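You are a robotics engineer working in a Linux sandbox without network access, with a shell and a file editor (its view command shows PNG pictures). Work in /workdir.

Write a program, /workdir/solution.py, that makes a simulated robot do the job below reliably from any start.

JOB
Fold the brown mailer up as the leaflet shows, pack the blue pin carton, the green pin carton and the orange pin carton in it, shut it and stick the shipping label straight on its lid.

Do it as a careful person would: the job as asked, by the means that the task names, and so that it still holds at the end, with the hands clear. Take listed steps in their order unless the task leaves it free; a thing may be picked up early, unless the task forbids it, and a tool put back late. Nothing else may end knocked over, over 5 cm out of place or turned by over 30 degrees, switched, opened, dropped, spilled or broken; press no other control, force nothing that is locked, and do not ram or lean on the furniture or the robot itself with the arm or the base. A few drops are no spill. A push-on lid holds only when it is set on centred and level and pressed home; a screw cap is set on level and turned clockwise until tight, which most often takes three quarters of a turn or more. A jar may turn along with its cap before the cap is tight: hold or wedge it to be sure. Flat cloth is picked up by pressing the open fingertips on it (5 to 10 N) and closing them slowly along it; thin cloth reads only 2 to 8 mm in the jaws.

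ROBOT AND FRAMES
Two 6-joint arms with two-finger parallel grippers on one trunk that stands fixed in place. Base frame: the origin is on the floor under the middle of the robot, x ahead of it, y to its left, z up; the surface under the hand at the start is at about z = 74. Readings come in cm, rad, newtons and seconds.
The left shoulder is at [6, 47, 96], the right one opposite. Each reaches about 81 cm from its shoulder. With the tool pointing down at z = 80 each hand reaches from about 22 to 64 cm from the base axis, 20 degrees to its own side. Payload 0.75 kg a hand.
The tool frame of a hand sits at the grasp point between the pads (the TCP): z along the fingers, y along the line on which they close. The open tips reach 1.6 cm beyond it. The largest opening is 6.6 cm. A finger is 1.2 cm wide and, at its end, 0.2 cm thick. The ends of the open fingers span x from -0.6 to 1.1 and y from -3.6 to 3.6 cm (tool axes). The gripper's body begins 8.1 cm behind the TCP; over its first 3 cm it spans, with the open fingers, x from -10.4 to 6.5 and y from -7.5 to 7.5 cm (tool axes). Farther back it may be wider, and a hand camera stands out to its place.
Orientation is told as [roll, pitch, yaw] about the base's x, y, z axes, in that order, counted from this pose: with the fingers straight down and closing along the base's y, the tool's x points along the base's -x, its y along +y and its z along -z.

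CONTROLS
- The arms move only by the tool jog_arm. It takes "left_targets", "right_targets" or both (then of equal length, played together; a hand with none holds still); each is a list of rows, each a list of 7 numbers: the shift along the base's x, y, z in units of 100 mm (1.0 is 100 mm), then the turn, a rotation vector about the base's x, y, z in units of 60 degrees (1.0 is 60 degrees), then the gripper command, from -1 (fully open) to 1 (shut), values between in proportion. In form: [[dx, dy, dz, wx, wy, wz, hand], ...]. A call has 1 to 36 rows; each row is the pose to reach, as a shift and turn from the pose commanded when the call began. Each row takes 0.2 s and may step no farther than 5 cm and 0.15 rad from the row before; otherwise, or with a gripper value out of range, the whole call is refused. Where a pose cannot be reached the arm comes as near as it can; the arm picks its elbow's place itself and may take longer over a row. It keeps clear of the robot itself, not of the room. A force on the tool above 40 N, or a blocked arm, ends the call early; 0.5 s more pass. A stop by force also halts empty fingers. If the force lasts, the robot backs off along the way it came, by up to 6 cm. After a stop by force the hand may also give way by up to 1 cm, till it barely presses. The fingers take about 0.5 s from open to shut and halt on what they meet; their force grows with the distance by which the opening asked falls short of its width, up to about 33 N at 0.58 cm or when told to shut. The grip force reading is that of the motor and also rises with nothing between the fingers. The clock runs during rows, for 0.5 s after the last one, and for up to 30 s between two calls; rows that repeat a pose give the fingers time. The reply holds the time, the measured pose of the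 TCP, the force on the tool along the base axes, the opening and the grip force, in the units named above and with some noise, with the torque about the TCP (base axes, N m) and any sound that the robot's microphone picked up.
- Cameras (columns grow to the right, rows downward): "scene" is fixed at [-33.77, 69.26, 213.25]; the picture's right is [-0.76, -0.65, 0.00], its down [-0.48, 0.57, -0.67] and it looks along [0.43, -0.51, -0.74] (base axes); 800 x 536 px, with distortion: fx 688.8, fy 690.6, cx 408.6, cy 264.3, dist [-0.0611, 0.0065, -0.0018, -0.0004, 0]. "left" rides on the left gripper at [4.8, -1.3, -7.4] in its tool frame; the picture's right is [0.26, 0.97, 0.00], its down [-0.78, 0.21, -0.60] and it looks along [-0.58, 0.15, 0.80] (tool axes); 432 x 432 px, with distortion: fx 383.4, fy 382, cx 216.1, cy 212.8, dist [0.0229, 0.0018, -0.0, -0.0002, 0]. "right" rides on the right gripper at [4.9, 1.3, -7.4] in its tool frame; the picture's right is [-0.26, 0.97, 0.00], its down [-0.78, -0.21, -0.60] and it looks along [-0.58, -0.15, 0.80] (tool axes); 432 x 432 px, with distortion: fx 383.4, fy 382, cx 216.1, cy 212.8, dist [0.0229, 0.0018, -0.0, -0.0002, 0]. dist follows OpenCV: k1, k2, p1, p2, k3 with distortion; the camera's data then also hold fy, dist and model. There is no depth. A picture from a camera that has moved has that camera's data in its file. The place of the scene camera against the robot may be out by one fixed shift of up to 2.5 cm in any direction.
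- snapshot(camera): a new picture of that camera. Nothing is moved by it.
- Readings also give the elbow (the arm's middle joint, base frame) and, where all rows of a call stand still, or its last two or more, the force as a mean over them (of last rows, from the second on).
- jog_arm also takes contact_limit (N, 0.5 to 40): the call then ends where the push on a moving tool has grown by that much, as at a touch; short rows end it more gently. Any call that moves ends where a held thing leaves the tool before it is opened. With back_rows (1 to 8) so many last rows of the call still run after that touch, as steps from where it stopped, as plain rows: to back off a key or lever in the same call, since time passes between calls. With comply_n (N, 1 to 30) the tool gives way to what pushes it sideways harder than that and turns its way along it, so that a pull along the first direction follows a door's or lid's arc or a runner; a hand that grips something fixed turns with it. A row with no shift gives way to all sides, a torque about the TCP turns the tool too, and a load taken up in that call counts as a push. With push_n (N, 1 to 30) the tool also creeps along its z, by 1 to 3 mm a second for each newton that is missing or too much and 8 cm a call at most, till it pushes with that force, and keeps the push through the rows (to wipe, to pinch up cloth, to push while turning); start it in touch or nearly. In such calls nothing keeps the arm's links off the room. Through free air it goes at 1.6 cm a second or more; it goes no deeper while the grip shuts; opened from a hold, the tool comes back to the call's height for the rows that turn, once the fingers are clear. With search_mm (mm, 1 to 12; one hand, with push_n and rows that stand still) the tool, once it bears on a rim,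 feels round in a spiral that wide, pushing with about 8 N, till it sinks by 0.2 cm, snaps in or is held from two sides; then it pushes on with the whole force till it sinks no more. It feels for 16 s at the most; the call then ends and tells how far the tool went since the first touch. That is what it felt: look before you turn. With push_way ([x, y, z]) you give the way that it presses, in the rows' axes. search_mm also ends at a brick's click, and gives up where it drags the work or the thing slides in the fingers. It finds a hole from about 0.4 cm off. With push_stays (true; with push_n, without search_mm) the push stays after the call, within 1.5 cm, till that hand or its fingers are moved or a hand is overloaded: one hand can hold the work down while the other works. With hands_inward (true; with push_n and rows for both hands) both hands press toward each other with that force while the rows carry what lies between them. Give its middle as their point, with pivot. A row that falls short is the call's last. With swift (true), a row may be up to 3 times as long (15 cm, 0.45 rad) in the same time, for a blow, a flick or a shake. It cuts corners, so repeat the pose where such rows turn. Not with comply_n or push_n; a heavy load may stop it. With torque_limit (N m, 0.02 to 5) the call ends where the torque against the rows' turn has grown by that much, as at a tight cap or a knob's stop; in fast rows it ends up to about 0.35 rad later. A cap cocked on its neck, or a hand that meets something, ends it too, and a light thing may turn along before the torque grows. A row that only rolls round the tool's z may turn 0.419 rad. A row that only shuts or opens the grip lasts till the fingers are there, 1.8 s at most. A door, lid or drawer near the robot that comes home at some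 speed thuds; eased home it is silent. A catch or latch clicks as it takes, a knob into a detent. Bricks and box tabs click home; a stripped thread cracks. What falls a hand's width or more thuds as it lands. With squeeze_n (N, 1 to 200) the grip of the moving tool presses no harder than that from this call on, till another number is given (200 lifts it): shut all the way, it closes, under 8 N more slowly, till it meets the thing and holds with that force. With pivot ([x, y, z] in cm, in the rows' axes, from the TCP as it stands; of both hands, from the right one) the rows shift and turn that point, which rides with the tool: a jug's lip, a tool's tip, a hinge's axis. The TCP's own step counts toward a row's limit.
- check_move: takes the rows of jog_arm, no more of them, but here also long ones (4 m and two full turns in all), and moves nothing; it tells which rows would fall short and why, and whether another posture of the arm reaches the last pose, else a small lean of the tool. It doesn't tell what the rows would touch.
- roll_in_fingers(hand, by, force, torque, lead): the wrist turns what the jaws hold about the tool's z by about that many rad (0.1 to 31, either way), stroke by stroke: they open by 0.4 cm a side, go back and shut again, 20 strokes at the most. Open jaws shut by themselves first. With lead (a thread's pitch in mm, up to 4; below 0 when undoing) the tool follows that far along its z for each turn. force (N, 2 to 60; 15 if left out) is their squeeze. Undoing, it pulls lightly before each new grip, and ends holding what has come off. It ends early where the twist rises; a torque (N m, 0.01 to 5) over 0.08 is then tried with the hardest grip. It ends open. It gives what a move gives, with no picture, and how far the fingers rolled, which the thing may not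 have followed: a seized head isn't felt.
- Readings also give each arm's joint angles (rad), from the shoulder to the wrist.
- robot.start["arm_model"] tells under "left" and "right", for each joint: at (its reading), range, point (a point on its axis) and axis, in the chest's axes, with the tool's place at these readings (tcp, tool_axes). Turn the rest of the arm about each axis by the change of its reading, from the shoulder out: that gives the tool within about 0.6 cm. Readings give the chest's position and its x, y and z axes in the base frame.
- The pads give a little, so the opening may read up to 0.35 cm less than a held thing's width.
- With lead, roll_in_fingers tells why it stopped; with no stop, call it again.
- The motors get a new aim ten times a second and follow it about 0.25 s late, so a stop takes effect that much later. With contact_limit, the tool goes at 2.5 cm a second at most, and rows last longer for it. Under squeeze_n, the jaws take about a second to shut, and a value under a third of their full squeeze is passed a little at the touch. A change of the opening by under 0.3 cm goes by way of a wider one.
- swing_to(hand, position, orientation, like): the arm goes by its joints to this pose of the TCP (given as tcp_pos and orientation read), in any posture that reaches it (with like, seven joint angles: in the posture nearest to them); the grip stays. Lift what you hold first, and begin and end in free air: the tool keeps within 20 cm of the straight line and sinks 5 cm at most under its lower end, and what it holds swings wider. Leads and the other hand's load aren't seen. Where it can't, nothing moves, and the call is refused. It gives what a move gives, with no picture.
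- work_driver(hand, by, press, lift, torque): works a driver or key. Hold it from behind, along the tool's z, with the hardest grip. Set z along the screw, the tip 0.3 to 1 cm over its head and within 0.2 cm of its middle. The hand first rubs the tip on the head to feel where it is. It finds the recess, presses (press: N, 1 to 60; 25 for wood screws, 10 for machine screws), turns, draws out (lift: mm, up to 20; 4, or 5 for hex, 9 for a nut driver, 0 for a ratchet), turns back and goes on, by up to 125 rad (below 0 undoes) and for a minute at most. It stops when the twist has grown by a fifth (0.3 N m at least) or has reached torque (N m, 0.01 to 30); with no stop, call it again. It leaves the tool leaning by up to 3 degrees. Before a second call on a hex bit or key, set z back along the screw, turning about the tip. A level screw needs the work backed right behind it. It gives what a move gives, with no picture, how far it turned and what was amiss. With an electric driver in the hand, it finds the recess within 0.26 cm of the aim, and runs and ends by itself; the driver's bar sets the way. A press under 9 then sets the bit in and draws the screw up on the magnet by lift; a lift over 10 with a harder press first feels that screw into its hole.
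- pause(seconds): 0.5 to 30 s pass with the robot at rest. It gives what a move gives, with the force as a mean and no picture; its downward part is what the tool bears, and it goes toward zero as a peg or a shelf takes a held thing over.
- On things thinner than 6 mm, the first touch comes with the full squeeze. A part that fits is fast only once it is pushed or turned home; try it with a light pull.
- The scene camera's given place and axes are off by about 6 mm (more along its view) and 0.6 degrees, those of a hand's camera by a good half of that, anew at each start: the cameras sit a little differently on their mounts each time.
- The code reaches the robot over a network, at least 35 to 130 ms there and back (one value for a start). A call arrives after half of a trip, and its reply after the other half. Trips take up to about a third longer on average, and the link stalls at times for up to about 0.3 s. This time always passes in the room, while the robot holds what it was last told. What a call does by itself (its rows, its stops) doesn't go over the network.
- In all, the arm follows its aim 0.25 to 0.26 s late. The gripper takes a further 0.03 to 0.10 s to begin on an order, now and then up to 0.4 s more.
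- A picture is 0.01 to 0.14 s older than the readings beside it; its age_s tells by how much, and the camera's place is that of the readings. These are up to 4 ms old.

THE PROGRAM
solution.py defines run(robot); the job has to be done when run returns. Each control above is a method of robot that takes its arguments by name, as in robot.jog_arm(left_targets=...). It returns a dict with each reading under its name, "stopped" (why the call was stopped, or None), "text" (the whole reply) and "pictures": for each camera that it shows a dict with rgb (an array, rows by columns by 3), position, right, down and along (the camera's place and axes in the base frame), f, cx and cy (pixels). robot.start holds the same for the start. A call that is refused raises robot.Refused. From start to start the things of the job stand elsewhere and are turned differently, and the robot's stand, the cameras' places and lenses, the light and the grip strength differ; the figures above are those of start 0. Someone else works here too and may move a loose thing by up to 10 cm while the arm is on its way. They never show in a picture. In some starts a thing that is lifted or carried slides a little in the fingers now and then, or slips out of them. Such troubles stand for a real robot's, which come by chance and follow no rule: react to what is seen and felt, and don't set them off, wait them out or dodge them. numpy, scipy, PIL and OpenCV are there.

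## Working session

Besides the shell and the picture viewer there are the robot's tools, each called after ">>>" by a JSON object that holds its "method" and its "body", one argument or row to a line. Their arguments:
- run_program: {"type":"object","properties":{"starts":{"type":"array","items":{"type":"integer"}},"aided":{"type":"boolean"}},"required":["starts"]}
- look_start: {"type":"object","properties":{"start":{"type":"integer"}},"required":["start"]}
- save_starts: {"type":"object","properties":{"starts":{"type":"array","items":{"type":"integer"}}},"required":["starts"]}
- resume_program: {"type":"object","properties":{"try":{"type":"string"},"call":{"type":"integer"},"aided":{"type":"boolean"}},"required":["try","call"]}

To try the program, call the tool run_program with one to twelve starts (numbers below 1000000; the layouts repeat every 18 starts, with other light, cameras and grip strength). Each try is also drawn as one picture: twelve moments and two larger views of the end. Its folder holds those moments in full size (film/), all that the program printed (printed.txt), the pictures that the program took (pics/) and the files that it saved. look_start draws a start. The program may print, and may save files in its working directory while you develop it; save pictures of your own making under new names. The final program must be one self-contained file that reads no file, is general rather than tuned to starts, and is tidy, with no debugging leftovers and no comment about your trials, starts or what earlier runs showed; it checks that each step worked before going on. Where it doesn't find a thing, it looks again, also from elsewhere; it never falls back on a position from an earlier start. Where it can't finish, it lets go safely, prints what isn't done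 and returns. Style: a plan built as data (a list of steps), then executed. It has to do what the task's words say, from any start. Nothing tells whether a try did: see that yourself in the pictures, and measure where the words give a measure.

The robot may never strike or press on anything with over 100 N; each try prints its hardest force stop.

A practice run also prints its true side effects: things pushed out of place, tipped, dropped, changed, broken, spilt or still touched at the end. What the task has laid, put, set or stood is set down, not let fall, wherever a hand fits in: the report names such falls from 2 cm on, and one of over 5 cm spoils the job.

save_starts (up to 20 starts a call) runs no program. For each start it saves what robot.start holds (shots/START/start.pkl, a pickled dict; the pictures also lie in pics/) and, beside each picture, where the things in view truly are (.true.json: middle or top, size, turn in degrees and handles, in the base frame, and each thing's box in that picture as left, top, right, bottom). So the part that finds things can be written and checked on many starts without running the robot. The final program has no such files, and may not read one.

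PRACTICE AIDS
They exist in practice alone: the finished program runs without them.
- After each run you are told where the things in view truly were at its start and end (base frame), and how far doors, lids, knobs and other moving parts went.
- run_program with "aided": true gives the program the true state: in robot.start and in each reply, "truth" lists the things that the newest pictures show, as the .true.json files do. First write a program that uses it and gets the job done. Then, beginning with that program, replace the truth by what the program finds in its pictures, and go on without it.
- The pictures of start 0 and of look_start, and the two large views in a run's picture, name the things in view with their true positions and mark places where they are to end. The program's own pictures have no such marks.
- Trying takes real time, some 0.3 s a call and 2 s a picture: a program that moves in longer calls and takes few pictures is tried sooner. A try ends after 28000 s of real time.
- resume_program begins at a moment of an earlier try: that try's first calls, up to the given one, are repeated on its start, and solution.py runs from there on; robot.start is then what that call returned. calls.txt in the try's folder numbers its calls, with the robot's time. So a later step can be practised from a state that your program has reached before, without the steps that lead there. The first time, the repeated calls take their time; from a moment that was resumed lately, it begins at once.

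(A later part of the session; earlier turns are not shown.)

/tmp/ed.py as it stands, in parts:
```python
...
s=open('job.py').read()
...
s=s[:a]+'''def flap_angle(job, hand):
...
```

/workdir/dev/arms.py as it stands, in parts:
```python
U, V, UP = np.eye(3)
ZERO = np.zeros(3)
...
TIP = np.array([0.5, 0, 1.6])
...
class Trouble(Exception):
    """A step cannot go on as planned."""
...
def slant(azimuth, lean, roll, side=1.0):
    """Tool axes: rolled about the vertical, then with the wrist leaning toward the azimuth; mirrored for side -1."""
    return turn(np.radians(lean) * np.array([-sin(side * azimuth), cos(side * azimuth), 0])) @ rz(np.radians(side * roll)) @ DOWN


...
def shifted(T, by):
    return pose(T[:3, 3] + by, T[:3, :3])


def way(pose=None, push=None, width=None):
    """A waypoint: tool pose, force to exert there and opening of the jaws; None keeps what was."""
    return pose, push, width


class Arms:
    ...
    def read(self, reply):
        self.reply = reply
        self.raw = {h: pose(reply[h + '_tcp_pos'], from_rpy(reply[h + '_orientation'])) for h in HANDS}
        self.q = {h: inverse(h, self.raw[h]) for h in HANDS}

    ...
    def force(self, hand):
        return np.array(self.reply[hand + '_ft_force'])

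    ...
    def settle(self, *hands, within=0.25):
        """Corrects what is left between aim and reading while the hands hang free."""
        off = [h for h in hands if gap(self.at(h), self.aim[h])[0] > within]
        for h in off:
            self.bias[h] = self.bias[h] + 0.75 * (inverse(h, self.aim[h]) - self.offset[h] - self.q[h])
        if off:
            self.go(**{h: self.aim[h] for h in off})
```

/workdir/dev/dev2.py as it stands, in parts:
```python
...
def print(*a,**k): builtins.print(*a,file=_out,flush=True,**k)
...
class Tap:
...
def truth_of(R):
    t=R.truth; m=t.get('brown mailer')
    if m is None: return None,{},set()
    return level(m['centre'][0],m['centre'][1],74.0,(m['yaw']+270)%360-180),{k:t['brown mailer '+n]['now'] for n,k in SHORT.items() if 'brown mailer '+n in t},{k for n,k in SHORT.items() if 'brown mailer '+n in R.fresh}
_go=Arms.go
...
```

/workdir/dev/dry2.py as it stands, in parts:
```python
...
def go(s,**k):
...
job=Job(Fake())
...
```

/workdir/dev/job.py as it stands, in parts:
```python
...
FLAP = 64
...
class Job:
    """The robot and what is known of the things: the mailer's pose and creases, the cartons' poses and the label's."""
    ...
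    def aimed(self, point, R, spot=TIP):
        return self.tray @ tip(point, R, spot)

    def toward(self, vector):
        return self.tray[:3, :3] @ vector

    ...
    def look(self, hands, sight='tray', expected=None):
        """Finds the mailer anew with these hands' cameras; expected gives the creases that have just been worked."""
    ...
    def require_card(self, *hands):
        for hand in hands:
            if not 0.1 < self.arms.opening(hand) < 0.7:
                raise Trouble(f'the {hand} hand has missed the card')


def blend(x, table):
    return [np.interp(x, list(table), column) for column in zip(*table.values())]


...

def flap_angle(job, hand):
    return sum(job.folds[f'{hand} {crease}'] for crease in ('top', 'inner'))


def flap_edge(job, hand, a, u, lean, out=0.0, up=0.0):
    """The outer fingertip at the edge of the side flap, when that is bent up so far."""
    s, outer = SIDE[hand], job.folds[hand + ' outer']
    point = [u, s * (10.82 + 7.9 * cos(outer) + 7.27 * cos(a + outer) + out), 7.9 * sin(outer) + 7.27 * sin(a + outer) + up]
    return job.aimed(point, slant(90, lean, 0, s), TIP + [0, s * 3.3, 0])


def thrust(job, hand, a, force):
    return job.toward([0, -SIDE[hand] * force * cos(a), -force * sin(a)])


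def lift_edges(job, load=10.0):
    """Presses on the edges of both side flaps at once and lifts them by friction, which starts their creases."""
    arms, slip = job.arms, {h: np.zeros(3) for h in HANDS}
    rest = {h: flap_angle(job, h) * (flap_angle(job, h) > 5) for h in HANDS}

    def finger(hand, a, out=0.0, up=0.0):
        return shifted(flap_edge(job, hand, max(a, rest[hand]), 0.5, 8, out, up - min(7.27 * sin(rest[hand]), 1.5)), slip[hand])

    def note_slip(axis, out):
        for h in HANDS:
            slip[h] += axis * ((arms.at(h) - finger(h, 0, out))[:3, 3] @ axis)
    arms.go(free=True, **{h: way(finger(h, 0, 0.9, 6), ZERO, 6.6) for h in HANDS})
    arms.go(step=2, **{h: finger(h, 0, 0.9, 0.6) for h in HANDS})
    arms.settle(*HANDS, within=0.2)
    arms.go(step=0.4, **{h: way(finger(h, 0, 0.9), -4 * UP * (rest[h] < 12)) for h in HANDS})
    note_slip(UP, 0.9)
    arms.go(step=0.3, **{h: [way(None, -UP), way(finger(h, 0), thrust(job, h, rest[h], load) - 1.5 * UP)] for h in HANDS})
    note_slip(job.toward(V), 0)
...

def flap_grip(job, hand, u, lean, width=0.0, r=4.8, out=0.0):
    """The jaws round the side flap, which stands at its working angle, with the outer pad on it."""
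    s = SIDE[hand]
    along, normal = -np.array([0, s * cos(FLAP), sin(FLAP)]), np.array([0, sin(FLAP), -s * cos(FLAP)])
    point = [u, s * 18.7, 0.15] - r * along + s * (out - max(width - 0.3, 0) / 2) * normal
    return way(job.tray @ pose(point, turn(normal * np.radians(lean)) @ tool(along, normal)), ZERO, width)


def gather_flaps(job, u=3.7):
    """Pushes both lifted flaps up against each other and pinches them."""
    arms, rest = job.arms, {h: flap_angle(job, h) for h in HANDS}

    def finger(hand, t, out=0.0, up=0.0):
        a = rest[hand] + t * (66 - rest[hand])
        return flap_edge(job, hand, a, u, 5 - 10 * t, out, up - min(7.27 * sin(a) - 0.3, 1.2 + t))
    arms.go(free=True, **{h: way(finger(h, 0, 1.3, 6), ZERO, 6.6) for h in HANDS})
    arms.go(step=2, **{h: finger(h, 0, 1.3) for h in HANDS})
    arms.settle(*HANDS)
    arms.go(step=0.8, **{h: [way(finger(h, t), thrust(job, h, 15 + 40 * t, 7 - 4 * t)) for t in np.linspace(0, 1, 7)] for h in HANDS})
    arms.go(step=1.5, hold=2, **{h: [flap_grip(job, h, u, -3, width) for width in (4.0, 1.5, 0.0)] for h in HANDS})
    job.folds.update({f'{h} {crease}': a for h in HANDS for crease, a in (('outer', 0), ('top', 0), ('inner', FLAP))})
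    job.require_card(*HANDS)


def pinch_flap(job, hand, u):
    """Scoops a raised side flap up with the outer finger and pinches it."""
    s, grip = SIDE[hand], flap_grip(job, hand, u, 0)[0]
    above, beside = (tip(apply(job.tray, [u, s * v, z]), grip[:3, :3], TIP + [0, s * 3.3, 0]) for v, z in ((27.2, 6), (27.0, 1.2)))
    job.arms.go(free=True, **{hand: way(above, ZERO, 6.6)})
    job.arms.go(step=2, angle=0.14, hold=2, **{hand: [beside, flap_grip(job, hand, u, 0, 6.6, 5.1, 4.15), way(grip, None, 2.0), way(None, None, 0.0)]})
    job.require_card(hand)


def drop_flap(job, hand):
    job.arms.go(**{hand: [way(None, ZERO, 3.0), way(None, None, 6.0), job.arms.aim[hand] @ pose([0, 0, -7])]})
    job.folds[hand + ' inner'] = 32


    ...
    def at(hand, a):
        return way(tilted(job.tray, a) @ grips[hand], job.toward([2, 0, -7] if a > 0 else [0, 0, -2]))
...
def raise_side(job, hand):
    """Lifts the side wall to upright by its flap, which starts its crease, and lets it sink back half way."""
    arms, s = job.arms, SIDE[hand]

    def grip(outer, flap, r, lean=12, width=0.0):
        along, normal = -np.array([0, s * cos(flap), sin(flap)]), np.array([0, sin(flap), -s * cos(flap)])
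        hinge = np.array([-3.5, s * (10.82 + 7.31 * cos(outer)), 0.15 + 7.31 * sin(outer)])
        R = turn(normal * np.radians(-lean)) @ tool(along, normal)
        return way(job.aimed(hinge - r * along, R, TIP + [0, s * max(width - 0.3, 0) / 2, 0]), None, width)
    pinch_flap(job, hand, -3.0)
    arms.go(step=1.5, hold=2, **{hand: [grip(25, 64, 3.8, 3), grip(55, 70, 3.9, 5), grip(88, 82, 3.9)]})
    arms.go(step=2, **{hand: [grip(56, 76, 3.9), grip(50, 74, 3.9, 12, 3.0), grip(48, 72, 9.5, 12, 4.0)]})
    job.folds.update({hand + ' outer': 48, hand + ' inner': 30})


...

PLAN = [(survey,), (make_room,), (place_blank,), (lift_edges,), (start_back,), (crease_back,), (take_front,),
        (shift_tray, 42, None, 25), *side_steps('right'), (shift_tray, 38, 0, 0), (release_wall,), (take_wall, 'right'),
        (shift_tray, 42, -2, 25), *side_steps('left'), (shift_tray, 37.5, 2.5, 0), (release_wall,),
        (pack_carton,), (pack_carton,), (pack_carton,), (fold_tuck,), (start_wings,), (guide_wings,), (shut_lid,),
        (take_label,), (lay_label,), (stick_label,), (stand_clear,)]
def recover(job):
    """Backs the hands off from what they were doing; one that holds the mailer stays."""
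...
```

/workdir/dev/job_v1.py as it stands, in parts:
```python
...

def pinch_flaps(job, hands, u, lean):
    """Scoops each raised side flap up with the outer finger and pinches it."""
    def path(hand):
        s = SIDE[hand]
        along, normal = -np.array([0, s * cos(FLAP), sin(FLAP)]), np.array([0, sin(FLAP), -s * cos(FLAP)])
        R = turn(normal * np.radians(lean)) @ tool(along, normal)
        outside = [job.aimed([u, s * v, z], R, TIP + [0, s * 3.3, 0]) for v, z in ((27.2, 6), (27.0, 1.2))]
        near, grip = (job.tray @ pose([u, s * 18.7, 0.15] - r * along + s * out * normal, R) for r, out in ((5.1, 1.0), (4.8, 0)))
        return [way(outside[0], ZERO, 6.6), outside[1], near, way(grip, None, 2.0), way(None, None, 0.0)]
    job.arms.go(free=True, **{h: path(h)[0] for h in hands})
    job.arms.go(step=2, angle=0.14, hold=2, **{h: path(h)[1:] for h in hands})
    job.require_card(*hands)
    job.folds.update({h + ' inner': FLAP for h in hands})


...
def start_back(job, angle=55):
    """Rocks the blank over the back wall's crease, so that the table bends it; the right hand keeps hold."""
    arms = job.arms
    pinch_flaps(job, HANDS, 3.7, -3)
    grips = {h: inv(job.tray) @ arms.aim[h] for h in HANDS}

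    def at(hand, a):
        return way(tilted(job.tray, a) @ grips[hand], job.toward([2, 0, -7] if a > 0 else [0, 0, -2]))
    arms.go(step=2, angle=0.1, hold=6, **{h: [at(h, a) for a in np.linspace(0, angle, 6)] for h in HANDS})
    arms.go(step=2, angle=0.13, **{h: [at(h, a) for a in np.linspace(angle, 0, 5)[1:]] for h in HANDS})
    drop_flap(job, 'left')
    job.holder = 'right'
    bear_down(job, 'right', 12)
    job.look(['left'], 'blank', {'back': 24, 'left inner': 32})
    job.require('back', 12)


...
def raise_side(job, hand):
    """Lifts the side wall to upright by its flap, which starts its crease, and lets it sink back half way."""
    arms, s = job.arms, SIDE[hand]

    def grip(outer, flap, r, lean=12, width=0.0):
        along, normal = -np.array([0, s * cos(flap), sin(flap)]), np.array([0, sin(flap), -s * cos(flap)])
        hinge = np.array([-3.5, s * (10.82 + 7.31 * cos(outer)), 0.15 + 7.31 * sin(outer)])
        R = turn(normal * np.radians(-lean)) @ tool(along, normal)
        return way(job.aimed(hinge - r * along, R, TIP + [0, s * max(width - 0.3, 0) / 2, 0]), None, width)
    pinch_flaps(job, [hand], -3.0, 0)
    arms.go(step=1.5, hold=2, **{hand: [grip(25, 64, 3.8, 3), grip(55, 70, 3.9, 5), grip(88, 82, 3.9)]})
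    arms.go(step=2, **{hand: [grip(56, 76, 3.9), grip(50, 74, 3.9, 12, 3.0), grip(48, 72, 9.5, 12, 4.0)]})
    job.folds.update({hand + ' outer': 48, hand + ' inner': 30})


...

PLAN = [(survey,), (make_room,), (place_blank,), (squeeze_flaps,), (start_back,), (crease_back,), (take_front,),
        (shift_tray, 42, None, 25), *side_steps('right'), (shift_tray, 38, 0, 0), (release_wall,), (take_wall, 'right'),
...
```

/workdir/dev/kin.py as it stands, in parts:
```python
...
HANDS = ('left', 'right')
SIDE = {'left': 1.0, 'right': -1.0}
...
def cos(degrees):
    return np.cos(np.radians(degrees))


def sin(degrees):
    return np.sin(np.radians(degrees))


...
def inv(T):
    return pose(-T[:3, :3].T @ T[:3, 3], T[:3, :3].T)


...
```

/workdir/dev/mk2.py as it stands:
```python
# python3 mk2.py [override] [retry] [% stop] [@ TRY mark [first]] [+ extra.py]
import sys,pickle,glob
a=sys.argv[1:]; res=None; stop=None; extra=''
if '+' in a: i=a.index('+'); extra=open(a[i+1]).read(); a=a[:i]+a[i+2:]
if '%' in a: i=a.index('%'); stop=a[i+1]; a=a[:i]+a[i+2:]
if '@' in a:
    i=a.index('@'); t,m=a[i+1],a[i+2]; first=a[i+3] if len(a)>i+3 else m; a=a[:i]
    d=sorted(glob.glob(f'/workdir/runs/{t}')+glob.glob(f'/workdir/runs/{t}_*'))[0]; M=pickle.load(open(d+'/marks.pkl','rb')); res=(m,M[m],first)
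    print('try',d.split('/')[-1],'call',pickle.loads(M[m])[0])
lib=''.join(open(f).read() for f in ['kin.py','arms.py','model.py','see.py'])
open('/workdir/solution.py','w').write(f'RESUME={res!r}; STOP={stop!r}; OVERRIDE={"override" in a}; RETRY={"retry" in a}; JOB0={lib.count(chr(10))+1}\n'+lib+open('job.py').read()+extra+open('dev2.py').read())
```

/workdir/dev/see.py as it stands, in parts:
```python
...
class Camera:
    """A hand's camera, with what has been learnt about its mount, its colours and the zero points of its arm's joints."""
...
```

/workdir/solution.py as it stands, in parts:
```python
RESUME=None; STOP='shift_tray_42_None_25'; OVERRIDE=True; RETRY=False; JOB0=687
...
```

```bash
cd /workdir/dev; for s in 7 2 3 13; do echo == $s; grep HOVER ../runs/071_start$s/out.txt; sed -n '/== lift_e/,/FAIL/p' ../runs/071_start$s/out.txt | cut -c1-200 | tail -n +3; done
```

```text
== 7
HOVER 5 blue [51.41 28.7 ] [51.43 28.71] 0 [0.59 1.  ] ([51.0, 28.6, 74.8], 0.0)
HOVER 7 green [53.16 21.91] [53.21 21.89] -9 [0.61 1.  ] ([52.8, 21.8, 74.8], -9.0)
 .[58] lift_edges:326 l: e[-0.2  0.2 -0.2] F[ 0. -0.  2.] w6.59 r: e[-0.  -0.4  0.1] F[ 1. -0.  2.] w6.55 | [32.3  1.1] y1 t0 
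 .[60] lift_edges:328 l: e[ 0.  -0.1  0.1] F[-1. -0. 10.] w6.59 r: e[-0. -0.  0.] F[-0. -2. 10.] w6.55 | [32.3  1.1] y1 t0 
 .[61] lift_edges:330 l: e[-0.3 -0.  -0. ] F[-3. 13.  2.] w6.59 r: e[-0.1  0.2 -0. ] F[ -3. -12.   5.] w6.59 | [32.3  1.1] y1 t0 
 .[62] lift_edges:332 l: e[ 0.1 -0.2 -0. ] F[ 3. -3. -1.] w6.59 r: e[ 0.1  0.2 -0.4] F[ 3.  3. -2.] w6.55 | [32.3  1.4] y0 t0 
 .[63] lift_off:107 l: e[-0.1 -0.  -0.1] F[-0.  0. -2.] w6.59 r: e[ 0.2  0.2 -0.2] F[-2. -1. -2.] w6.55 | [32.3  1.4] y0 t0 
LOOK 2 [66] lr ok=True flaw=0.017 m=374 sh=0.93 e[0.42 0.11] y0.2 
FAIL Traceback (most recent call last):
== 2
HOVER 5 orange [26.09 43.38] [26.05 43.36] 39 [0.64 1.  ] ([26.7, 43.2, 74.8], 39.0)
HOVER 7 green [51.23 34.37] [51.19 34.38] 76 [0.61 1.  ] ([51.7, 34.1, 74.8], 76.0)
 .[57] lift_edges:326 l: e[-0.1 -0.  -0.1] F[1. 0. 2.] w6.6 r: e[-0.2  0.  -0.1] F[ 1. -0.  1.] w6.6 | [32.6 12.2] y-3 t0 
 .[58] lift_edges:328 l: e[-0.1  0.   0.2] F[-5.  2. 19.] w6.57 r: e[-0.1  0.   0.1] F[-3. -3. 10.] w6.6 | [32.6 12.2] y-3 t0 
 .[59] lift_edges:330 l: e[0.  0.5 0. ] F[-3. 15.  8.] w6.6 r: e[-0.6  0.7  0.1] F[ -3. -11.   5.] w6.6 | [32.7 12.8] y-4 t0 
 .[60] lift_edges:332 l: e[-0.1 -0.1 -0.1] F[ 3. -0. -1.] w6.6 r: e[ 0.  -0.1 -0.3] F[ 2.  3. -2.] w6.6 | [32.8 12.2] y-2 t0 
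 .[61] lift_off:107 l: e[-0.   0.1 -0.2] F[ 0.  0. -3.] w6.6 r: e[ 0.  -0.  -0.3] F[ 0. -0. -3.] w6.6 | [32.8 12.2] y-2 t0 
LOOK 2 [64] lr ok=True flaw=0.006 m=379 sh=0.94 e[-0.32  0.1 ] y-0.2 
FAIL Traceback (most recent call last):
== 3
HOVER 5 orange [43.8 35.9] [43.83 35.92] -4 [0.57 1.  ] ([43.4, 36.1, 74.8], -3.0)
HOVER 7 green [32.32 30.03] [32.38 30.11] 6 [0.59 1.  ] ([31.9, 30.0, 74.8], 7.0)
HOVER 9 blue [36.17 21.24] [36.15 21.3 ] -8 [0.59 1.  ] ([35.8, 21.3, 74.8], -7.0)
 .[75] lift_edges:326 l: e[-0.   0.1 -0.1] F[ 2. -1.  2.] w6.59 r: e[-0.2  0.1 -0.1] F[1. 1. 2.] w6.58 | [32.   6.7] y2 t0 
 .[77] lift_edges:328 l: e[-0.   0.1  0.2] F[-6.  5. 20.] w6.59 r: e[-0.1 -0.2  0.1] F[-1. -2. 10.] w6.59 | [32.   6.7] y2 t0 
 .[78] lift_edges:330 l: e[-0.1  0.4 -0. ] F[-4. 14.  5.] w6.59 r: e[-0.6  0.6  0. ] F[ -4. -10.   5.] w6.59 | [32.   7.1] y1 t0 
 .[79] lift_edges:332 l: e[-0.1 -0.  -0.1] F[ 2. -2. -2.] w6.59 r: e[ 0.1 -0.1 -0.2] F[ 4.  3. -2.] w6.58 | [32.   7.1] y1 t0 
 .[80] lift_off:107 l: e[-0.1  0.2 -0.2] F[-0.  0. -3.] w6.59 r: e[ 0.  -0.1 -0.2] F[-1.  0. -2.] w6.58 | [32.   7.1] y1 t0 
LOOK 3 [83] lr ok=True flaw=0.018 m=377 sh=0.95 e[ 0.22 -0.03] y-0.4 
FAIL Traceback (most recent call last):
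== 13
HOVER 5 blue [50.58 32.91] [50.46 32.92] 30 [0.59 1.  ] ([50.4, 32.8, 74.8], 30.0)
 .[50] lift_edges:326 l: e[-0.2 -0.  -0.2] F[ 0. -1.  2.] w6.55 r: e[ 0.  0. -0.] F[2. 1. 2.] w6.6 | [31.3  9.3] y2 t0 
 .[52] lift_edges:328 l: e[-0.2  0.  -0.1] F[-0.  0.  3.] w6.55 r: e[0.1 0.1 0.4] F[-3. -5. 17.] w6.6 | [31.3  9.3] y2 t0 
 .[53] lift_edges:330 l: e[-0.  -0.2  0.1] F[-3. 10.  5.] w6.6 r: e[-0.1 -0.   0. ] F[ -1. -12.   3.] w6.6 | [31.3  9.2] y2 t0 
 .[54] lift_edges:332 l: e[0.  0.  0.2] F[ 3. -2. -2.] w6.55 r: e[-0.  -0.  -0.3] F[ 3.  4. -2.] w6.6 | [31.2 10.3] y1 t0 Li=2
 .[55] lift_off:107 l: e[0.1 0.  0. ] F[-0.  0. -1.] w6.55 r: e[ 0.  -0.1 -0.3] F[ 0. -2. -2.] w6.6 | [31.2 10.3] y1 t0 Li=2
LOOK 2 [58] lr ok=True flaw=0.012 m=370 sh=0.94 e[0.21 0.01] y0.1 
FAIL Traceback (most recent call last):
```

```bash
cd /workdir/dev; cat > y1.py <<'EOF'

def trial(job, lean, down, load, rate=1.0, top=12):
    arms, slip = job.arms, {h: np.zeros(3) for h in HANDS}
    def finger(hand, a, out=0.0, up=0.0):
        return shifted(flap_edge(job, hand, a, 0.5, lean, out, up), slip[hand])
    def note_slip(axis, out):
        for h in HANDS:
            slip[h] += axis * ((arms.at(h) - finger(h, 0, out))[:3, 3] @ axis)
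    G=lambda **k:_go(arms,**k)
    G(free=True, **{h: way(finger(h, 0, 0.9, 1.5), ZERO, 6.6) for h in HANDS})
    G(step=0.4, **{h: [finger(h,0,0.9,0.4),way(finger(h, 0, 0.9), -4 * UP)] for h in HANDS})
    note_slip(UP, 0.9)
    G(step=0.3, **{h: [way(None, -down*UP), way(finger(h, 0), thrust(job, h, 0, load) - down * UP)] for h in HANDS})
    note_slip(job.toward(V), 0); F={h:arms.force(h).round(0) for h in HANDS}
    G(step=rate, **{h: [way(finger(h, a), thrust(job, h, a, load) + UP) for a in (0.01,top)] for h in HANDS})
    B,f,_=truth_of(job.robot)
    print('TRIAL',lean,down,load,rate,[[round(f[h+' '+k]) for k in('outer','top','inner')] for h in HANDS],F,[s.round(1) for s in slip.values()],[(arms.at(h)-arms.aim[h])[:3,3].round(1) for h in HANDS])
    G(step=1,**{h:way(finger(h,top-4,2.0),ZERO) for h in HANDS})
    B,f,_=truth_of(job.robot); job.tray=B@E0
def lift_edges(job):
    global E0
    job.look(HANDS,'blank'); E0=inv(truth_of(job.robot)[0])@job.tray
    for lean in (8,16,25,35):
        for down,load in ((1.5,5),(1.5,12),(7,7),(7,14)):
            try: trial(job,lean,down,load,0.4,9)
            except Trouble as t: print(t); recover(job)
PLAN[3]=(lift_edges,)
EOF
python3 mk2.py override % start_back @ 071_start7 lift_edges + y1.py
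```

```text
try 071_start7 call 56
```

>>> {"method": "resume_program", "body": {
  "try": "071_start7",
  "call": 56,
  "aided": true
}}

```text
start 7: the program crashed; ended at 63 s after 0 calls; force stops 0; side effects: none; picture: runs/072_start7/film.png
truly, at the start (base frame, cm): brown mailer middle [34.5, -1.0, 74.1], turned -88.0 degrees; blue pin carton middle [51.0, 28.6, 74.8], turned -180.0 degrees; brown mailer inside top [34.9, -1.0, 74.3], turned -88.0 degrees; green pin carton middle [52.8, 21.8, 74.8], turned -9.0 degrees; orange pin carton middle [55.2, 35.8, 74.8], turned -17.0 degrees; shipping label middle [43.1, -52.7, 81.5], turned -108.0 degrees; brown mailer right outer wall middle [35.1, -15.5, 74.1], turned to -0.0 degrees (shut 90.0, open 0.0); brown mailer left inner wall middle [33.7, 21.4, 74.1], turned to 0.0 degrees (shut 90.0, open 0.0); brown mailer right front ear middle [25.8, -14.4, 74.1], turned to -0.0 degrees (shut 90.0, open 0.0); brown mailer left wall top middle [33.8, 17.5, 74.1], turned to 0.0 degrees (shut 90.0, open 0.0); brown mailer right wall top middle [35.2, -19.5, 74.1], turned to 0.0 degrees (shut 90.0, open 0.0); brown mailer front wall middle [25.2, -1.4, 74.1], turned to -0.0 degrees (shut 90.0, open 0.0); brown mailer right back ear middle [44.2, -13.7, 74.1], turned to 0.0 degrees (shut 90.0, open 0.0); brown mailer left outer wall middle [34.0, 13.5, 74.1], turned to -0.0 degrees (shut 90.0, open 0.0); brown mailer back wall middle [43.8, -0.7, 74.1], turned to -0.0 degrees (shut 90.0, open 0.0); brown mailer left back ear middle [43.2, 12.3, 74.1], turned to 0.0 degrees (shut 90.0, open 0.0)
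truly, at the end (base frame, cm): brown mailer middle [32.3, 1.1, 74.2], turned -89.0 degrees; blue pin carton middle [37.2, 33.9, 74.8], turned 180.0 degrees; brown mailer inside top [32.7, 1.1, 74.3], turned -89.0 degrees; green pin carton middle [55.2, 44.6, 74.8], turned -30.0 degrees; orange pin carton middle [55.2, 35.8, 74.8], turned -17.0 degrees; shipping label middle [43.1, -52.7, 81.5], turned -108.0 degrees; brown mailer left wall top middle [32.1, 19.6, 74.2], turned to 0.5 degrees (shut 90.0, open 0.0); brown mailer left outer wall middle [32.1, 15.6, 74.1], turned to -0.0 degrees (shut 90.0, open 0.0); brown mailer right outer wall middle [32.4, -13.4, 74.1], turned to -0.0 degrees (shut 90.0, open 0.0); brown mailer right wall top middle [32.4, -17.4, 74.2], turned to 0.5 degrees (shut 90.0, open 0.0); brown mailer left inner wall middle [32.1, 23.5, 74.2], turned to 0.1 degrees (shut 90.0, open 0.0); brown mailer right inner wall middle [32.5, -21.3, 74.2], turned to 0.1 degrees (shut 90.0, open 0.0); brown mailer right front ear middle [23.2, -12.0, 74.2], turned to 0.0 degrees (shut 90.0, open 0.0); brown mailer left front ear middle [23.0, 14.0, 74.2], turned to 0.1 degrees (shut 90.0, open 0.0); brown mailer left back ear middle [41.3, 14.2, 74.2], turned to 0.1 degrees (shut 90.0, open 0.0); brown mailer right back ear middle [41.6, -11.9, 74.2], turned to 0.1 degrees (shut 90.0, open 0.0)
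truly, parts that move: brown mailer right outer wall turns from 90 (shut) to 0 (open) degrees: -0 at the start, -0 to -0 on the way, -0 at the end; brown mailer left inner wall turns from 90 (shut) to 0 (open) degrees: 0 at the start, 0 to 0.1 on the way, 0.1 at the end; brown mailer right front ear turns from 90 (shut) to 0 (open) degrees: -0 at the start, -0 to -0 on the way, 0 at the end; brown mailer left wall top turns from 90 (shut) to 0 (open) degrees: 0 at the start, 0 to 0.5 on the way, 0.5 at the end; brown mailer right wall top turns from 90 (shut) to 0 (open) degrees: 0 at the start, 0 to 0.5 on the way, 0.5 at the end; brown mailer front wall turns from 90 (shut) to 0 (open) degrees: -0 at the start, -0 to -0 on the way, -0 at the end; brown mailer right back ear turns from 90 (shut) to 0 (open) degrees: 0 at the start, 0 to 0.1 on the way, 0.1 at the end; brown mailer left outer wall turns from 90 (shut) to 0 (open) degrees: -0 at the start, -0 to -0 on the way, -0 at the end
Traceback (most recent call last):
  File "solution.py", line 1605, in run
    tap=TAP=Tap(robot); job=Job(tap); a=job.arms; marks={}
                            ~~~^^^^^
  File "solution.py", line 710, in __init__
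    self.cameras = {h: Camera(h, robot.start) for h in HANDS}
                       ~~~~~~^^^^^^^^^^^^^^^^
  File "solution.py", line 364, in __init__
    self.hand, self.lens = hand, start['pictures'][hand]
                                 ~~~~~~~~~~~~~~~~~^^^^^^
KeyError: 'left'
```

```bash
cd /workdir/runs; grep -v '^ \.' $(ls -d 072*)/out.txt | sed 's/array//g' | cut -c1-220
```

```text
(no output)
```

```bash
cd /workdir/dev; sed -n '53,58p' ../runs/071_start7/calls.txt | cut -c1-100; python3 - <<'EOF'
s=open('mk2.py').read()
s=s.replace("    print('try',d.split('/')[-1],'call',pickle.loads(M[m])[0])","""    st=list(pickle.loads(M[m])); snaps={int(l.split()[0].rstrip(':.')) for l in open(d+'/calls.txt') if 'snapshot' in l}
    while st[0] in snaps: st[0]-=1
    res=(m,pickle.dumps(tuple(st)),first); print('try',d.split('/')[-1],'call',st[0])""")
open('mk2.py','w').write(s)
s=open('dev2.py').read()
s=s.replace("    tap=TAP=Tap(robot); job=Job(tap)","    if RESUME: Camera.__init__=lambda *a:None\n    tap=TAP=Tap(robot); job=Job(tap)")
open('dev2.py','w').write(s)
EOF
python3 mk2.py override % start_back @ 071_start7 lift_edges + y1.py
```

```text
53 61.1 s jog_arm
54 63.0 s jog_arm
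55 63.1 s snapshot
56 63.2 s snapshot
57 65.0 s jog_arm
58 66.2 s jog_arm
try 071_start7 call 54
```

>>> {"method": "resume_program", "body": {
  "try": "071_start7",
  "call": 54,
  "aided": true
}}

```text
start 7: the program ran to its end; ended at 178 s after 83 calls; force stops 2, the hardest at 40 N; side effects: none; picture: runs/073_start7/film.png
truly, at the start (base frame, cm): brown mailer middle [34.5, -1.0, 74.1], turned -88.0 degrees; blue pin carton middle [51.0, 28.6, 74.8], turned -180.0 degrees; brown mailer inside top [34.9, -1.0, 74.3], turned -88.0 degrees; green pin carton middle [52.8, 21.8, 74.8], turned -9.0 degrees; orange pin carton middle [55.2, 35.8, 74.8], turned -17.0 degrees; shipping label middle [43.1, -52.7, 81.5], turned -108.0 degrees; brown mailer right outer wall middle [35.1, -15.5, 74.1], turned to -0.0 degrees (shut 90.0, open 0.0); brown mailer left inner wall middle [33.7, 21.4, 74.1], turned to 0.0 degrees (shut 90.0, open 0.0); brown mailer right front ear middle [25.8, -14.4, 74.1], turned to -0.0 degrees (shut 90.0, open 0.0); brown mailer left wall top middle [33.8, 17.5, 74.1], turned to 0.0 degrees (shut 90.0, open 0.0); brown mailer right wall top middle [35.2, -19.5, 74.1], turned to 0.0 degrees (shut 90.0, open 0.0); brown mailer front wall middle [25.2, -1.4, 74.1], turned to -0.0 degrees (shut 90.0, open 0.0); brown mailer right back ear middle [44.2, -13.7, 74.1], turned to 0.0 degrees (shut 90.0, open 0.0); brown mailer left outer wall middle [34.0, 13.5, 74.1], turned to -0.0 degrees (shut 90.0, open 0.0); brown mailer back wall middle [43.8, -0.7, 74.1], turned to -0.0 degrees (shut 90.0, open 0.0); brown mailer left back ear middle [43.2, 12.3, 74.1], turned to 0.0 degrees (shut 90.0, open 0.0)
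truly, at the end (base frame, cm): brown mailer middle [33.0, 1.4, 74.2], turned -91.0 degrees; blue pin carton middle [37.2, 34.0, 74.8], turned 180.0 degrees; brown mailer inside top [33.4, 1.4, 74.3], turned -91.0 degrees; green pin carton middle [55.2, 44.6, 74.8], turned -30.0 degrees; orange pin carton middle [55.2, 35.8, 74.8], turned -17.0 degrees; shipping label middle [43.1, -52.7, 81.5], turned -108.0 degrees; brown mailer right inner wall middle [32.7, -21.0, 74.4], turned to 1.3 degrees (shut 90.0, open 0.0); brown mailer left inner wall middle [33.3, 23.8, 74.4], turned to 1.2 degrees (shut 90.0, open 0.0); brown mailer right wall top middle [32.8, -17.1, 74.2], turned to 1.2 degrees (shut 90.0, open 0.0); brown mailer left wall top middle [33.2, 19.9, 74.2], turned to 1.2 degrees (shut 90.0, open 0.0); brown mailer right outer wall middle [32.8, -13.1, 74.2], turned to 0.6 degrees (shut 90.0, open 0.0); brown mailer left outer wall middle [33.2, 15.9, 74.2], turned to 0.5 degrees (shut 90.0, open 0.0); brown mailer right back ear middle [42.0, -11.7, 74.2], turned to 0.1 degrees (shut 90.0, open 0.0); brown mailer left back ear middle [42.3, 14.3, 74.2], turned to 0.2 degrees (shut 90.0, open 0.0); brown mailer right front ear middle [23.7, -11.5, 74.2], turned to 0.1 degrees (shut 90.0, open 0.0); brown mailer left front ear middle [24.0, 14.5, 74.2], turned to 0.1 degrees (shut 90.0, open 0.0)
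truly, parts that move: brown mailer right outer wall turns from 90 (shut) to 0 (open) degrees: -0 at the start, -0 to 11 on the way, 0.6 at the end; brown mailer left inner wall turns from 90 (shut) to 0 (open) degrees: 0 at the start, 0 to 5 on the way, 1.2 at the end; brown mailer right front ear turns from 90 (shut) to 0 (open) degrees: -0 at the start, -0 to 0.1 on the way, 0.1 at the end; brown mailer left wall top turns from 90 (shut) to 0 (open) degrees: 0 at the start, 0 to 5.2 on the way, 1.2 at the end; brown mailer right wall top turns from 90 (shut) to 0 (open) degrees: 0 at the start, 0 to 6.6 on the way, 1.2 at the end; brown mailer front wall turns from 90 (shut) to 0 (open) degrees: -0 at the start, -0 to -0 on the way, -0 at the end; brown mailer right back ear turns from 90 (shut) to 0 (open) degrees: 0 at the start, 0 to 0.1 on the way, 0.1 at the end; brown mailer left outer wall turns from 90 (shut) to 0 (open) degrees: -0 at the start, -0 to 9 on the way, 0.5 at the end
```

```bash
cd /workdir/runs; grep -v '^ \.' $(ls -d 073*)/out.txt | sed 's/array//g' | cut -c1-220
```

```text
== lift_edges call 54 t 63.0
LOOK 0 [57] lr ok=True flaw=0.001 m=304 sh=0.95 e[0.29 0.06] y-0.5 
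TRIAL 8 1.5 5 0.4 [[0, 0, 0], [0, 0, 0]] {'left': ([-7., 17., 19.]), 'right': ([ -5., -12.,  12.])} [([-0. ,  0.8,  0.1]), ([ 0. , -0.9,  0. ])] [([-0.3, -0.5, -0.1]), ([-0.2,  0.6,  0. ])]
TRIAL 8 1.5 12 0.4 [[4, 0, 0], [2, 1, 0]] {'left': ([-6., 22., 16.]), 'right': ([ -3., -11.,   2.])} [([-0. ,  0.7,  0.1]), ([-0.,  1.,  0.])] [([-0.1,  0.1, -0.2]), ([-0.4, -0. , -0.3])]
TRIAL 8 7 7 0.4 [[0, 1, 1], [0, 1, 1]] {'left': ([-4., 16., 17.]), 'right': ([ -6., -17.,  19.])} [([0. , 0.8, 0.1]), ([-0., -1.,  0.])] [([-0.2, -1. ,  0.1]), ([-0.3,  0.9,  0.1])]
TRIAL 8 7 14 0.4 [[2, 2, 2], [2, 3, 3]] {'left': ([-4., 20., 19.]), 'right': ([ -5., -21.,  22.])} [([0. , 0.3, 0.1]), ([-0. , -0.8,  0. ])] [([-0.2, -0.6, -0.1]), ([-0.3,  0.8, -0.2])]
TRIAL 16 1.5 5 0.4 [[0, 1, 1], [0, 1, 1]] {'left': ([-4.,  9.,  5.]), 'right': ([ -5., -10.,  11.])} [([0. , 0.6, 0.1]), ([-0. , -0.5,  0.1])] [([-0.2, -0.7, -0. ]), ([-0.2,  0.4,  0.1])]
TRIAL 16 1.5 12 0.4 [[0, 4, 4], [0, 4, 4]] {'left': ([-6., 20., 15.]), 'right': ([ -3., -10.,   6.])} [([0. , 0.7, 0.1]), ([0. , 1. , 0.1])] [([-0. , -0. , -0.2]), ([-0.3, -0. , -0.3])]
TRIAL 16 7 7 0.4 [[0, 1, 1], [0, 1, 1]] {'left': ([-6., 17., 19.]), 'right': ([ -8., -20.,  26.])} [([0. , 0.9, 0.1]), ([-0., -1.,  0.])] [([-0.4, -0.9,  0.1]), ([-0.4,  0.8,  0. ])]
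TRIAL 16 7 14 0.4 [[0, 5, 5], [0, 4, 5]] {'left': ([-6., 21., 19.]), 'right': ([-2., -7.,  5.])} [([0. , 0.7, 0.1]), ([0. , 1. , 0.1])] [([-0.1, -0. , -0.2]), ([-0.3,  0. , -0.2])]
TRIAL 25 1.5 5 0.4 [[0, 1, 1], [0, 1, 1]] {'left': ([-8., 16., 17.]), 'right': ([-10., -21.,  24.])} [([0. , 0.9, 0.2]), ([-0. , -1. ,  0.1])] [([-0.4, -0.8, -0.1]), ([-0.1,  0.5,  0. ])]
TRIAL 25 1.5 12 0.4 [[0, 5, 5], [0, 4, 4]] {'left': ([-3., 14.,  7.]), 'right': ([ -4., -13.,   8.])} [([0. , 0.1, 0.2]), ([0. , 0.5, 0.1])] [([-0.1,  0. , -0.1]), ([-0.2,  0. , -0.3])]
TRIAL 25 7 7 0.4 [[4, 2, 1], [0, 1, 1]] {'left': ([-6., 17., 19.]), 'right': ([ -9., -22.,  25.])} [([0. , 0.9, 0.1]), ([-0. , -1. ,  0.1])] [([-0.4, -0.9,  0.1]), ([-0.4,  0.8, -0. ])]
   ! 115 ['stopped in row 5 (right hand): the force on the tool passed its limit at 40 N (the readings are from after the stop); the commanded pose is now the measured one']
the arms were stopped: stopped in row 5 (right hand): the force on the tool passed its limit at 40 N (the readings are from after the stop); the commanded pose is now the measured one
TRIAL 35 1.5 5 0.4 [[4, 2, 2], [3, 2, 2]] {'left': ([-3.,  1.,  1.]), 'right': ([-10., -22.,  23.])} [([-0. , -0.6,  0.2]), ([-0. , -1. ,  0.1])] [([-0.2, -0.4, -0. ]), ([-0.4,  0.4,  0. ])]
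TRIAL 35 1.5 12 0.4 [[9, 5, 5], [11, 7, 6]] {'left': ([-1.,  3.,  0.]), 'right': ([-3., -3.,  1.])} [([-0. , -1.4,  0.2]), ([0. , 1.5, 0.1])] [([-0.9, -1.5,  0.1]), ([-1.1,  1.5,  0.3])]
TRIAL 35 7 7 0.4 [[0, 1, 1], [0, 1, 1]] {'left': ([-11.,  21.,  25.]), 'right': ([-10., -24.,  25.])} [([0. , 0.9, 0.2]), ([-0. , -1.2,  0.1])] [([-0.6, -0.9,  0. ]), ([-0.7,  0.9,  0.2])]
   ! 135 ['stopped in row 5 (right hand): the force on the tool passed its limit at 40 N (the readings are from after the stop); the commanded pose is now the measured one']
the arms were stopped: stopped in row 5 (right hand): the force on the tool passed its limit at 40 N (the readings are from after the stop); the commanded pose is now the measured one
== start_back call 137 t 177.4
```

```bash
cd /workdir/dev; cat > /tmp/ed.py <<'EOF'
s=open('job.py').read()
a=s.index('def flap_angle'); b=s.index('def flap_grip')
s=s[:a]+s[b:]
a=s.index('def gather_flaps'); b=s.index('def pinch_flap')
s=s[:a]+'''# For each bend of a side flap: the tool's lean, the fingertip's depth under the flap's edge, and the thrust along the flap.
BUCKLE = {0: (22, 0, 13), 15: (22, 0.1, 13), 25: (21, 0.4, 11), 35: (13, 0.9, 8), 45: (4, 1.4, 6), 55: (-2, 1.8, 4), 66: (-5, 2.2, 3)}


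def gather_flaps(job, u=3.7):
    """Presses on the edges of both side flaps at once, so that they buckle up at their inner creases, and pinches them."""
    arms, floor = job.arms, dict.fromkeys(HANDS, 0.0)
    rest = {h: job.folds[h + ' top'] + job.folds[h + ' inner'] for h in HANDS}
    flat = [h for h in HANDS if rest[h] < 7]

    def finger(hand, a, out=0.0, up=0.0, down=0.0, pressing=True):
        s, outer, a = SIDE[hand], job.folds[hand + ' outer'] * (hand not in flat), max(a, rest[hand] * (hand not in flat))
        lean, depth, force = blend(a, BUCKLE)
        v, z = 10.82 + 7.9 * cos(outer) + 7.27 * cos(a + outer), 7.9 * sin(outer) + 7.27 * sin(a + outer)
        z -= depth if hand in flat else min(max(depth, 1.2), z - 0.3)
        T = job.aimed([u, s * (v + out), z + up + floor[hand]], slant(90, lean, 0, s), TIP + [0, s * 3.3, 0])
        return way(T, job.toward([0, -s * force * cos(a), -force * sin(a)]) * pressing - down * UP * (hand in flat), 6.6)
    arms.go(free=True, **{h: finger(h, 0, 0.8, 6, pressing=False) for h in HANDS})
    arms.go(step=2, **{h: finger(h, 0, 0.8, 0.6, pressing=False) for h in HANDS})
    arms.settle(*HANDS, within=0.2)
    arms.go(step=0.4, **{h: finger(h, 0, 0.8, 0, 4, False) for h in HANDS})
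    floor.update({h: (arms.at(h) - arms.aim[h])[2, 3] for h in flat})
    arms.go(step=0.3, hold=1, **{h: [finger(h, 0, 0.8, 0, 0.5, False), finger(h, 0, 0, 0, 0.5)] for h in HANDS})
    arms.go(step=0.4, **{h: [finger(h, a, down=-1) for a in (0, 15)] for h in HANDS})
    arms.go(step=0.8, **{h: [finger(h, a, down=-1) for a in (25, 35, 45, 55, 66)] for h in HANDS})
    arms.go(step=1.5, hold=2, **{h: [flap_grip(job, h, u, -3, width) for width in (4.0, 1.5, 0.0)] for h in HANDS})
    job.folds.update({f'{h} {crease}': a for h in HANDS for crease, a in (('outer', 0), ('top', 0), ('inner', FLAP))})
    job.require_card(*HANDS)


'''+s[b:]
s=s.replace(" (lift_edges,),","")
open('job.py','w').write(s)
EOF
python3 /tmp/ed.py; python3 dry2.py 7; python3 mk2.py override % shift_tray_42_None_25 @ 071_start7 lift_edges start_back
```

```text
start 7 lane 1.5 raw -10 edge 52
  park [('blue', array([50., 44.]), 0), ('green', array([36., 34.]), 0)] 0.2
  #44 crease_back/crease_back:386 n=4: [l lim 0.0 [ 0.3  1.2  0.9  1.3  1.  -2. ]@3]
end 533
try 071_start7 call 54
```

>>> {"method": "resume_program", "body": {
  "try": "071_start7",
  "call": 54,
  "aided": true
}}

```text
start 7: the program ran to its end; ended at 77 s after 8 calls; force stops 0; side effects: none; picture: runs/074_start7/film.png
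truly, at the start (base frame, cm): brown mailer middle [34.5, -1.0, 74.1], turned -88.0 degrees; blue pin carton middle [51.0, 28.6, 74.8], turned -180.0 degrees; brown mailer inside top [34.9, -1.0, 74.3], turned -88.0 degrees; green pin carton middle [52.8, 21.8, 74.8], turned -9.0 degrees; orange pin carton middle [55.2, 35.8, 74.8], turned -17.0 degrees; shipping label middle [43.1, -52.7, 81.5], turned -108.0 degrees; brown mailer right outer wall middle [35.1, -15.5, 74.1], turned to -0.0 degrees (shut 90.0, open 0.0); brown mailer left inner wall middle [33.7, 21.4, 74.1], turned to 0.0 degrees (shut 90.0, open 0.0); brown mailer right front ear middle [25.8, -14.4, 74.1], turned to -0.0 degrees (shut 90.0, open 0.0); brown mailer left wall top middle [33.8, 17.5, 74.1], turned to 0.0 degrees (shut 90.0, open 0.0); brown mailer right wall top middle [35.2, -19.5, 74.1], turned to 0.0 degrees (shut 90.0, open 0.0); brown mailer front wall middle [25.2, -1.4, 74.1], turned to -0.0 degrees (shut 90.0, open 0.0); brown mailer right back ear middle [44.2, -13.7, 74.1], turned to 0.0 degrees (shut 90.0, open 0.0); brown mailer left outer wall middle [34.0, 13.5, 74.1], turned to -0.0 degrees (shut 90.0, open 0.0); brown mailer back wall middle [43.8, -0.7, 74.1], turned to -0.0 degrees (shut 90.0, open 0.0); brown mailer left back ear middle [43.2, 12.3, 74.1], turned to 0.0 degrees (shut 90.0, open 0.0)
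truly, at the end (base frame, cm): brown mailer middle [33.1, -0.1, 74.2], turned -89.0 degrees; blue pin carton middle [37.2, 33.9, 74.8], turned 180.0 degrees; brown mailer inside top [33.5, -0.1, 74.3], turned -89.0 degrees; green pin carton middle [55.2, 44.6, 74.8], turned -30.0 degrees; orange pin carton middle [55.2, 35.8, 74.8], turned -17.0 degrees; shipping label middle [43.1, -52.7, 81.5], turned -108.0 degrees; brown mailer left inner wall middle [32.7, 22.3, 74.4], turned to 4.3 degrees (shut 90.0, open 0.0); brown mailer right wall top middle [33.4, -18.6, 74.2], turned to -1.0 degrees (shut 90.0, open 0.0); brown mailer right inner wall middle [33.5, -22.5, 74.3], turned to 3.9 degrees (shut 90.0, open 0.0); brown mailer left wall top middle [32.7, 18.4, 74.2], turned to -1.0 degrees (shut 90.0, open 0.0); brown mailer right outer wall middle [33.3, -14.6, 74.2], turned to 0.1 degrees (shut 90.0, open 0.0); brown mailer left outer wall middle [32.8, 14.4, 74.2], turned to 0.1 degrees (shut 90.0, open 0.0); brown mailer right back ear middle [42.5, -12.9, 74.2], turned to 0.1 degrees (shut 90.0, open 0.0); brown mailer left back ear middle [42.0, 13.1, 74.2], turned to 0.1 degrees (shut 90.0, open 0.0); brown mailer right front ear middle [24.2, -13.3, 74.2], turned to 0.0 degrees (shut 90.0, open 0.0); brown mailer left front ear middle [23.7, 12.7, 74.2], turned to 0.3 degrees (shut 90.0, open 0.0)
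truly, parts that move: brown mailer right outer wall turns from 90 (shut) to 0 (open) degrees: -0 at the start, -0.1 to 0.1 on the way, 0.1 at the end; brown mailer left inner wall turns from 90 (shut) to 0 (open) degrees: 0 at the start, 0 to 22.3 on the way, 4.3 at the end; brown mailer right front ear turns from 90 (shut) to 0 (open) degrees: -0 at the start, -0 to -0 on the way, 0 at the end; brown mailer left wall top turns from 90 (shut) to 0 (open) degrees: 0 at the start, -1 to 10.9 on the way, -1 at the end; brown mailer right wall top turns from 90 (shut) to 0 (open) degrees: 0 at the start, -1 to 11.1 on the way, -1 at the end; brown mailer front wall turns from 90 (shut) to 0 (open) degrees: -0 at the start, -0 to -0 on the way, -0 at the end; brown mailer right back ear turns from 90 (shut) to 0 (open) degrees: 0 at the start, 0 to 0.1 on the way, 0.1 at the end; brown mailer left outer wall turns from 90 (shut) to 0 (open) degrees: -0 at the start, -0.1 to 0.1 on the way, 0.1 at the end
```

```bash
cd /workdir/runs; cat $(ls -d 074*)/out.txt | cut -c1-220
```

```text
== start_back call 54 t 63.0
 .[55] gather_flaps:324 l: e[-0.1  0.2  0. ] F[1. 0. 1.] w6.59 r: e[ 0.2 -0.  -0.1] F[0. 0. 2.] w6.55 | [32.3  1.1] y1 t0 
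 .[56] gather_flaps:325 l: e[-0.1 -0.  -0.1] F[ 0. -0.  2.] w6.59 r: e[ 0.  -0.2  0.1] F[2. 1. 2.] w6.55 | [32.3  1.1] y1 t0 
 .[58] gather_flaps:327 l: e[-0.  -0.   0.2] F[-8.  6. 19.] w6.57 r: e[ 0.  -0.1  0.1] F[-3. -4. 13.] w6.55 | [32.3  1.1] y1 t0 
 .[59] gather_flaps:329 l: e[-0.3  0.3 -0. ] F[-6. 18.  9.] w6.59 r: e[-0. -0.  0.] F[ -4. -16.   5.] w6.59 | [32.2  1.1] y0 t0 
 .[60] gather_flaps:330 l: e[-0.2  0.3 -0.5] F[-1. 15. -2.] w6.59 r: e[ 0.  -0.3 -0.5] F[  1. -14.  -1.] w6.59 | [32.3  1. ] y0 t0 Lt=4 Li=5 Rt=4 Ri=5
 .[61] gather_flaps:331 l: e[ 0.6  3.3 -0.5] F[-8. 22. 11.] w6.61 r: e[ 1.  -3.2 -0.5] F[ -7. -22.  10.] w6.61 | [33.  1.] y1 t0 Lt=11 Li=22 Rt=11 Ri=22
 .[62] gather_flaps:332 l: e[-0.1  0.1 -0.2] F[1. 1. 1.] w0.0 r: e[ 0.   0.  -0.1] F[1. 1. 2.] w0.0 | [33.1 -0.1] y1 t0 Li=4 Ri=4
FAIL                          ~~~~^^^^^^^^^^^^
  File "solution.py", line 1047, in start_back
    gather_flaps(job)
    ~~~~~~~~~~~~^^^^^
  File "solution.py", line 1021, in gather_flaps
    job.require_card(*HANDS)
    ~~~~~~~~~~~~~~~~^^^^^^^^
  File "solution.py", line 773, in require_card
    raise Trouble(f'the {hand} hand has missed the card')
<run_path>.Trouble: the left hand has missed the card

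== fail call 62 t 76.5
```

```bash
cd /workdir/dev; cat > /tmp/ed.py <<'EOF'
s=open('job.py').read()
a=s.index('def flap_grip'); b=s.index('def drop_flap')
old=open('job_v1.py').read()
s=s[:a]+'''def flap_angle(job, hand):
    return job.folds[hand + ' top'] + job.folds[hand + ' inner']


def squeeze_flaps(job):
    """Presses on the edges of both side flaps at once, so that they buckle up at their inner creases."""
    arms, floor = job.arms, dict.fromkeys(HANDS, 0.0)
    flat = [h for h in HANDS if flap_angle(job, h) < 7]

    def finger(hand, a, out=0.0, up=0.0, thrust=0.0, down=0.0):
        s, outer, lean = SIDE[hand], 0, np.interp(a, (18, 50, 75), (20, 4, 0))
        if hand not in flat:
            a, outer, lean, down = max(a, flap_angle(job, hand)), job.folds[hand + ' outer'], 3, 0
            up -= min(1.2, 7.27 * sin(a) - 0.3)
        point = [0.5, s * (10.82 + 7.9 * cos(outer) + 7.27 * cos(a + outer) + out), 7.9 * sin(outer) + 7.27 * sin(a + outer) + up + floor[hand]]
        return way(job.aimed(point, slant(90, lean, 0, s), TIP + [0, s * 3.3, 0]), job.toward([0, -s * thrust * cos(a), -thrust * sin(a) - down]), 6.6)
    arms.go(free=True, **{h: finger(h, 0, 0.8, 6) for h in HANDS})
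    arms.go(step=2, **{h: finger(h, 0, 0.8, 0.6) for h in HANDS})
    arms.settle(*HANDS, within=0.2)
    arms.go(step=0.4, **{h: finger(h, 0, 0.8, down=4) for h in HANDS})
    floor.update({h: (arms.at(h) - arms.aim[h])[2, 3] for h in flat})
    arms.go(step=0.3, hold=1, **{h: [finger(h, 0, 0.8, down=0.5), finger(h, 0, thrust=13, down=0.5)] for h in HANDS})
    arms.go(step=0.4, **{h: [finger(h, a, thrust=13, down=-1) for a in (0, 15)] for h in HANDS})
    arms.go(step=0.9, hold=2, **{h: [finger(h, a, thrust=15 - a / 11, down=-1) for a in range(25, 79, 13)] for h in HANDS})
    arms.go(step=2, **{h: [finger(h, 72, 0.5, 0.3), finger(h, 72, 7.5, 0.5), finger(h, 72, 7.5, 4)] for h in HANDS})
    job.look(HANDS, 'flaps', {h + ' inner': 32 for h in HANDS})
    for hand in HANDS:
        if flap_angle(job, hand) < 17:
            raise Trouble(f'the {hand} flap has not come up')


'''+old[old.index('def pinch_flaps'):old.index('def drop_flap')]+s[b:]
s=s.replace("gather_flaps(job)","pinch_flaps(job, HANDS, 3.7, -3)").replace("pinch_flap(job, hand, -3.0)","pinch_flaps(job, [hand], -3.0, 0)").replace("(place_blank,),","(place_blank,), (squeeze_flaps,),")
open('job.py','w').write(s)
EOF
python3 /tmp/ed.py; python3 dry2.py 7; python3 mk2.py override % shift_tray_42_None_25
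```

```text
start 7 lane 1.5 raw -10 edge 52
  park [('blue', array([50., 44.]), 0), ('green', array([36., 34.]), 0)] 0.3
  #47 crease_back/crease_back:385 n=4: [l lim 0.0 [ 0.3  1.2  0.9  1.3  1.  -2. ]@3]
end 539
```

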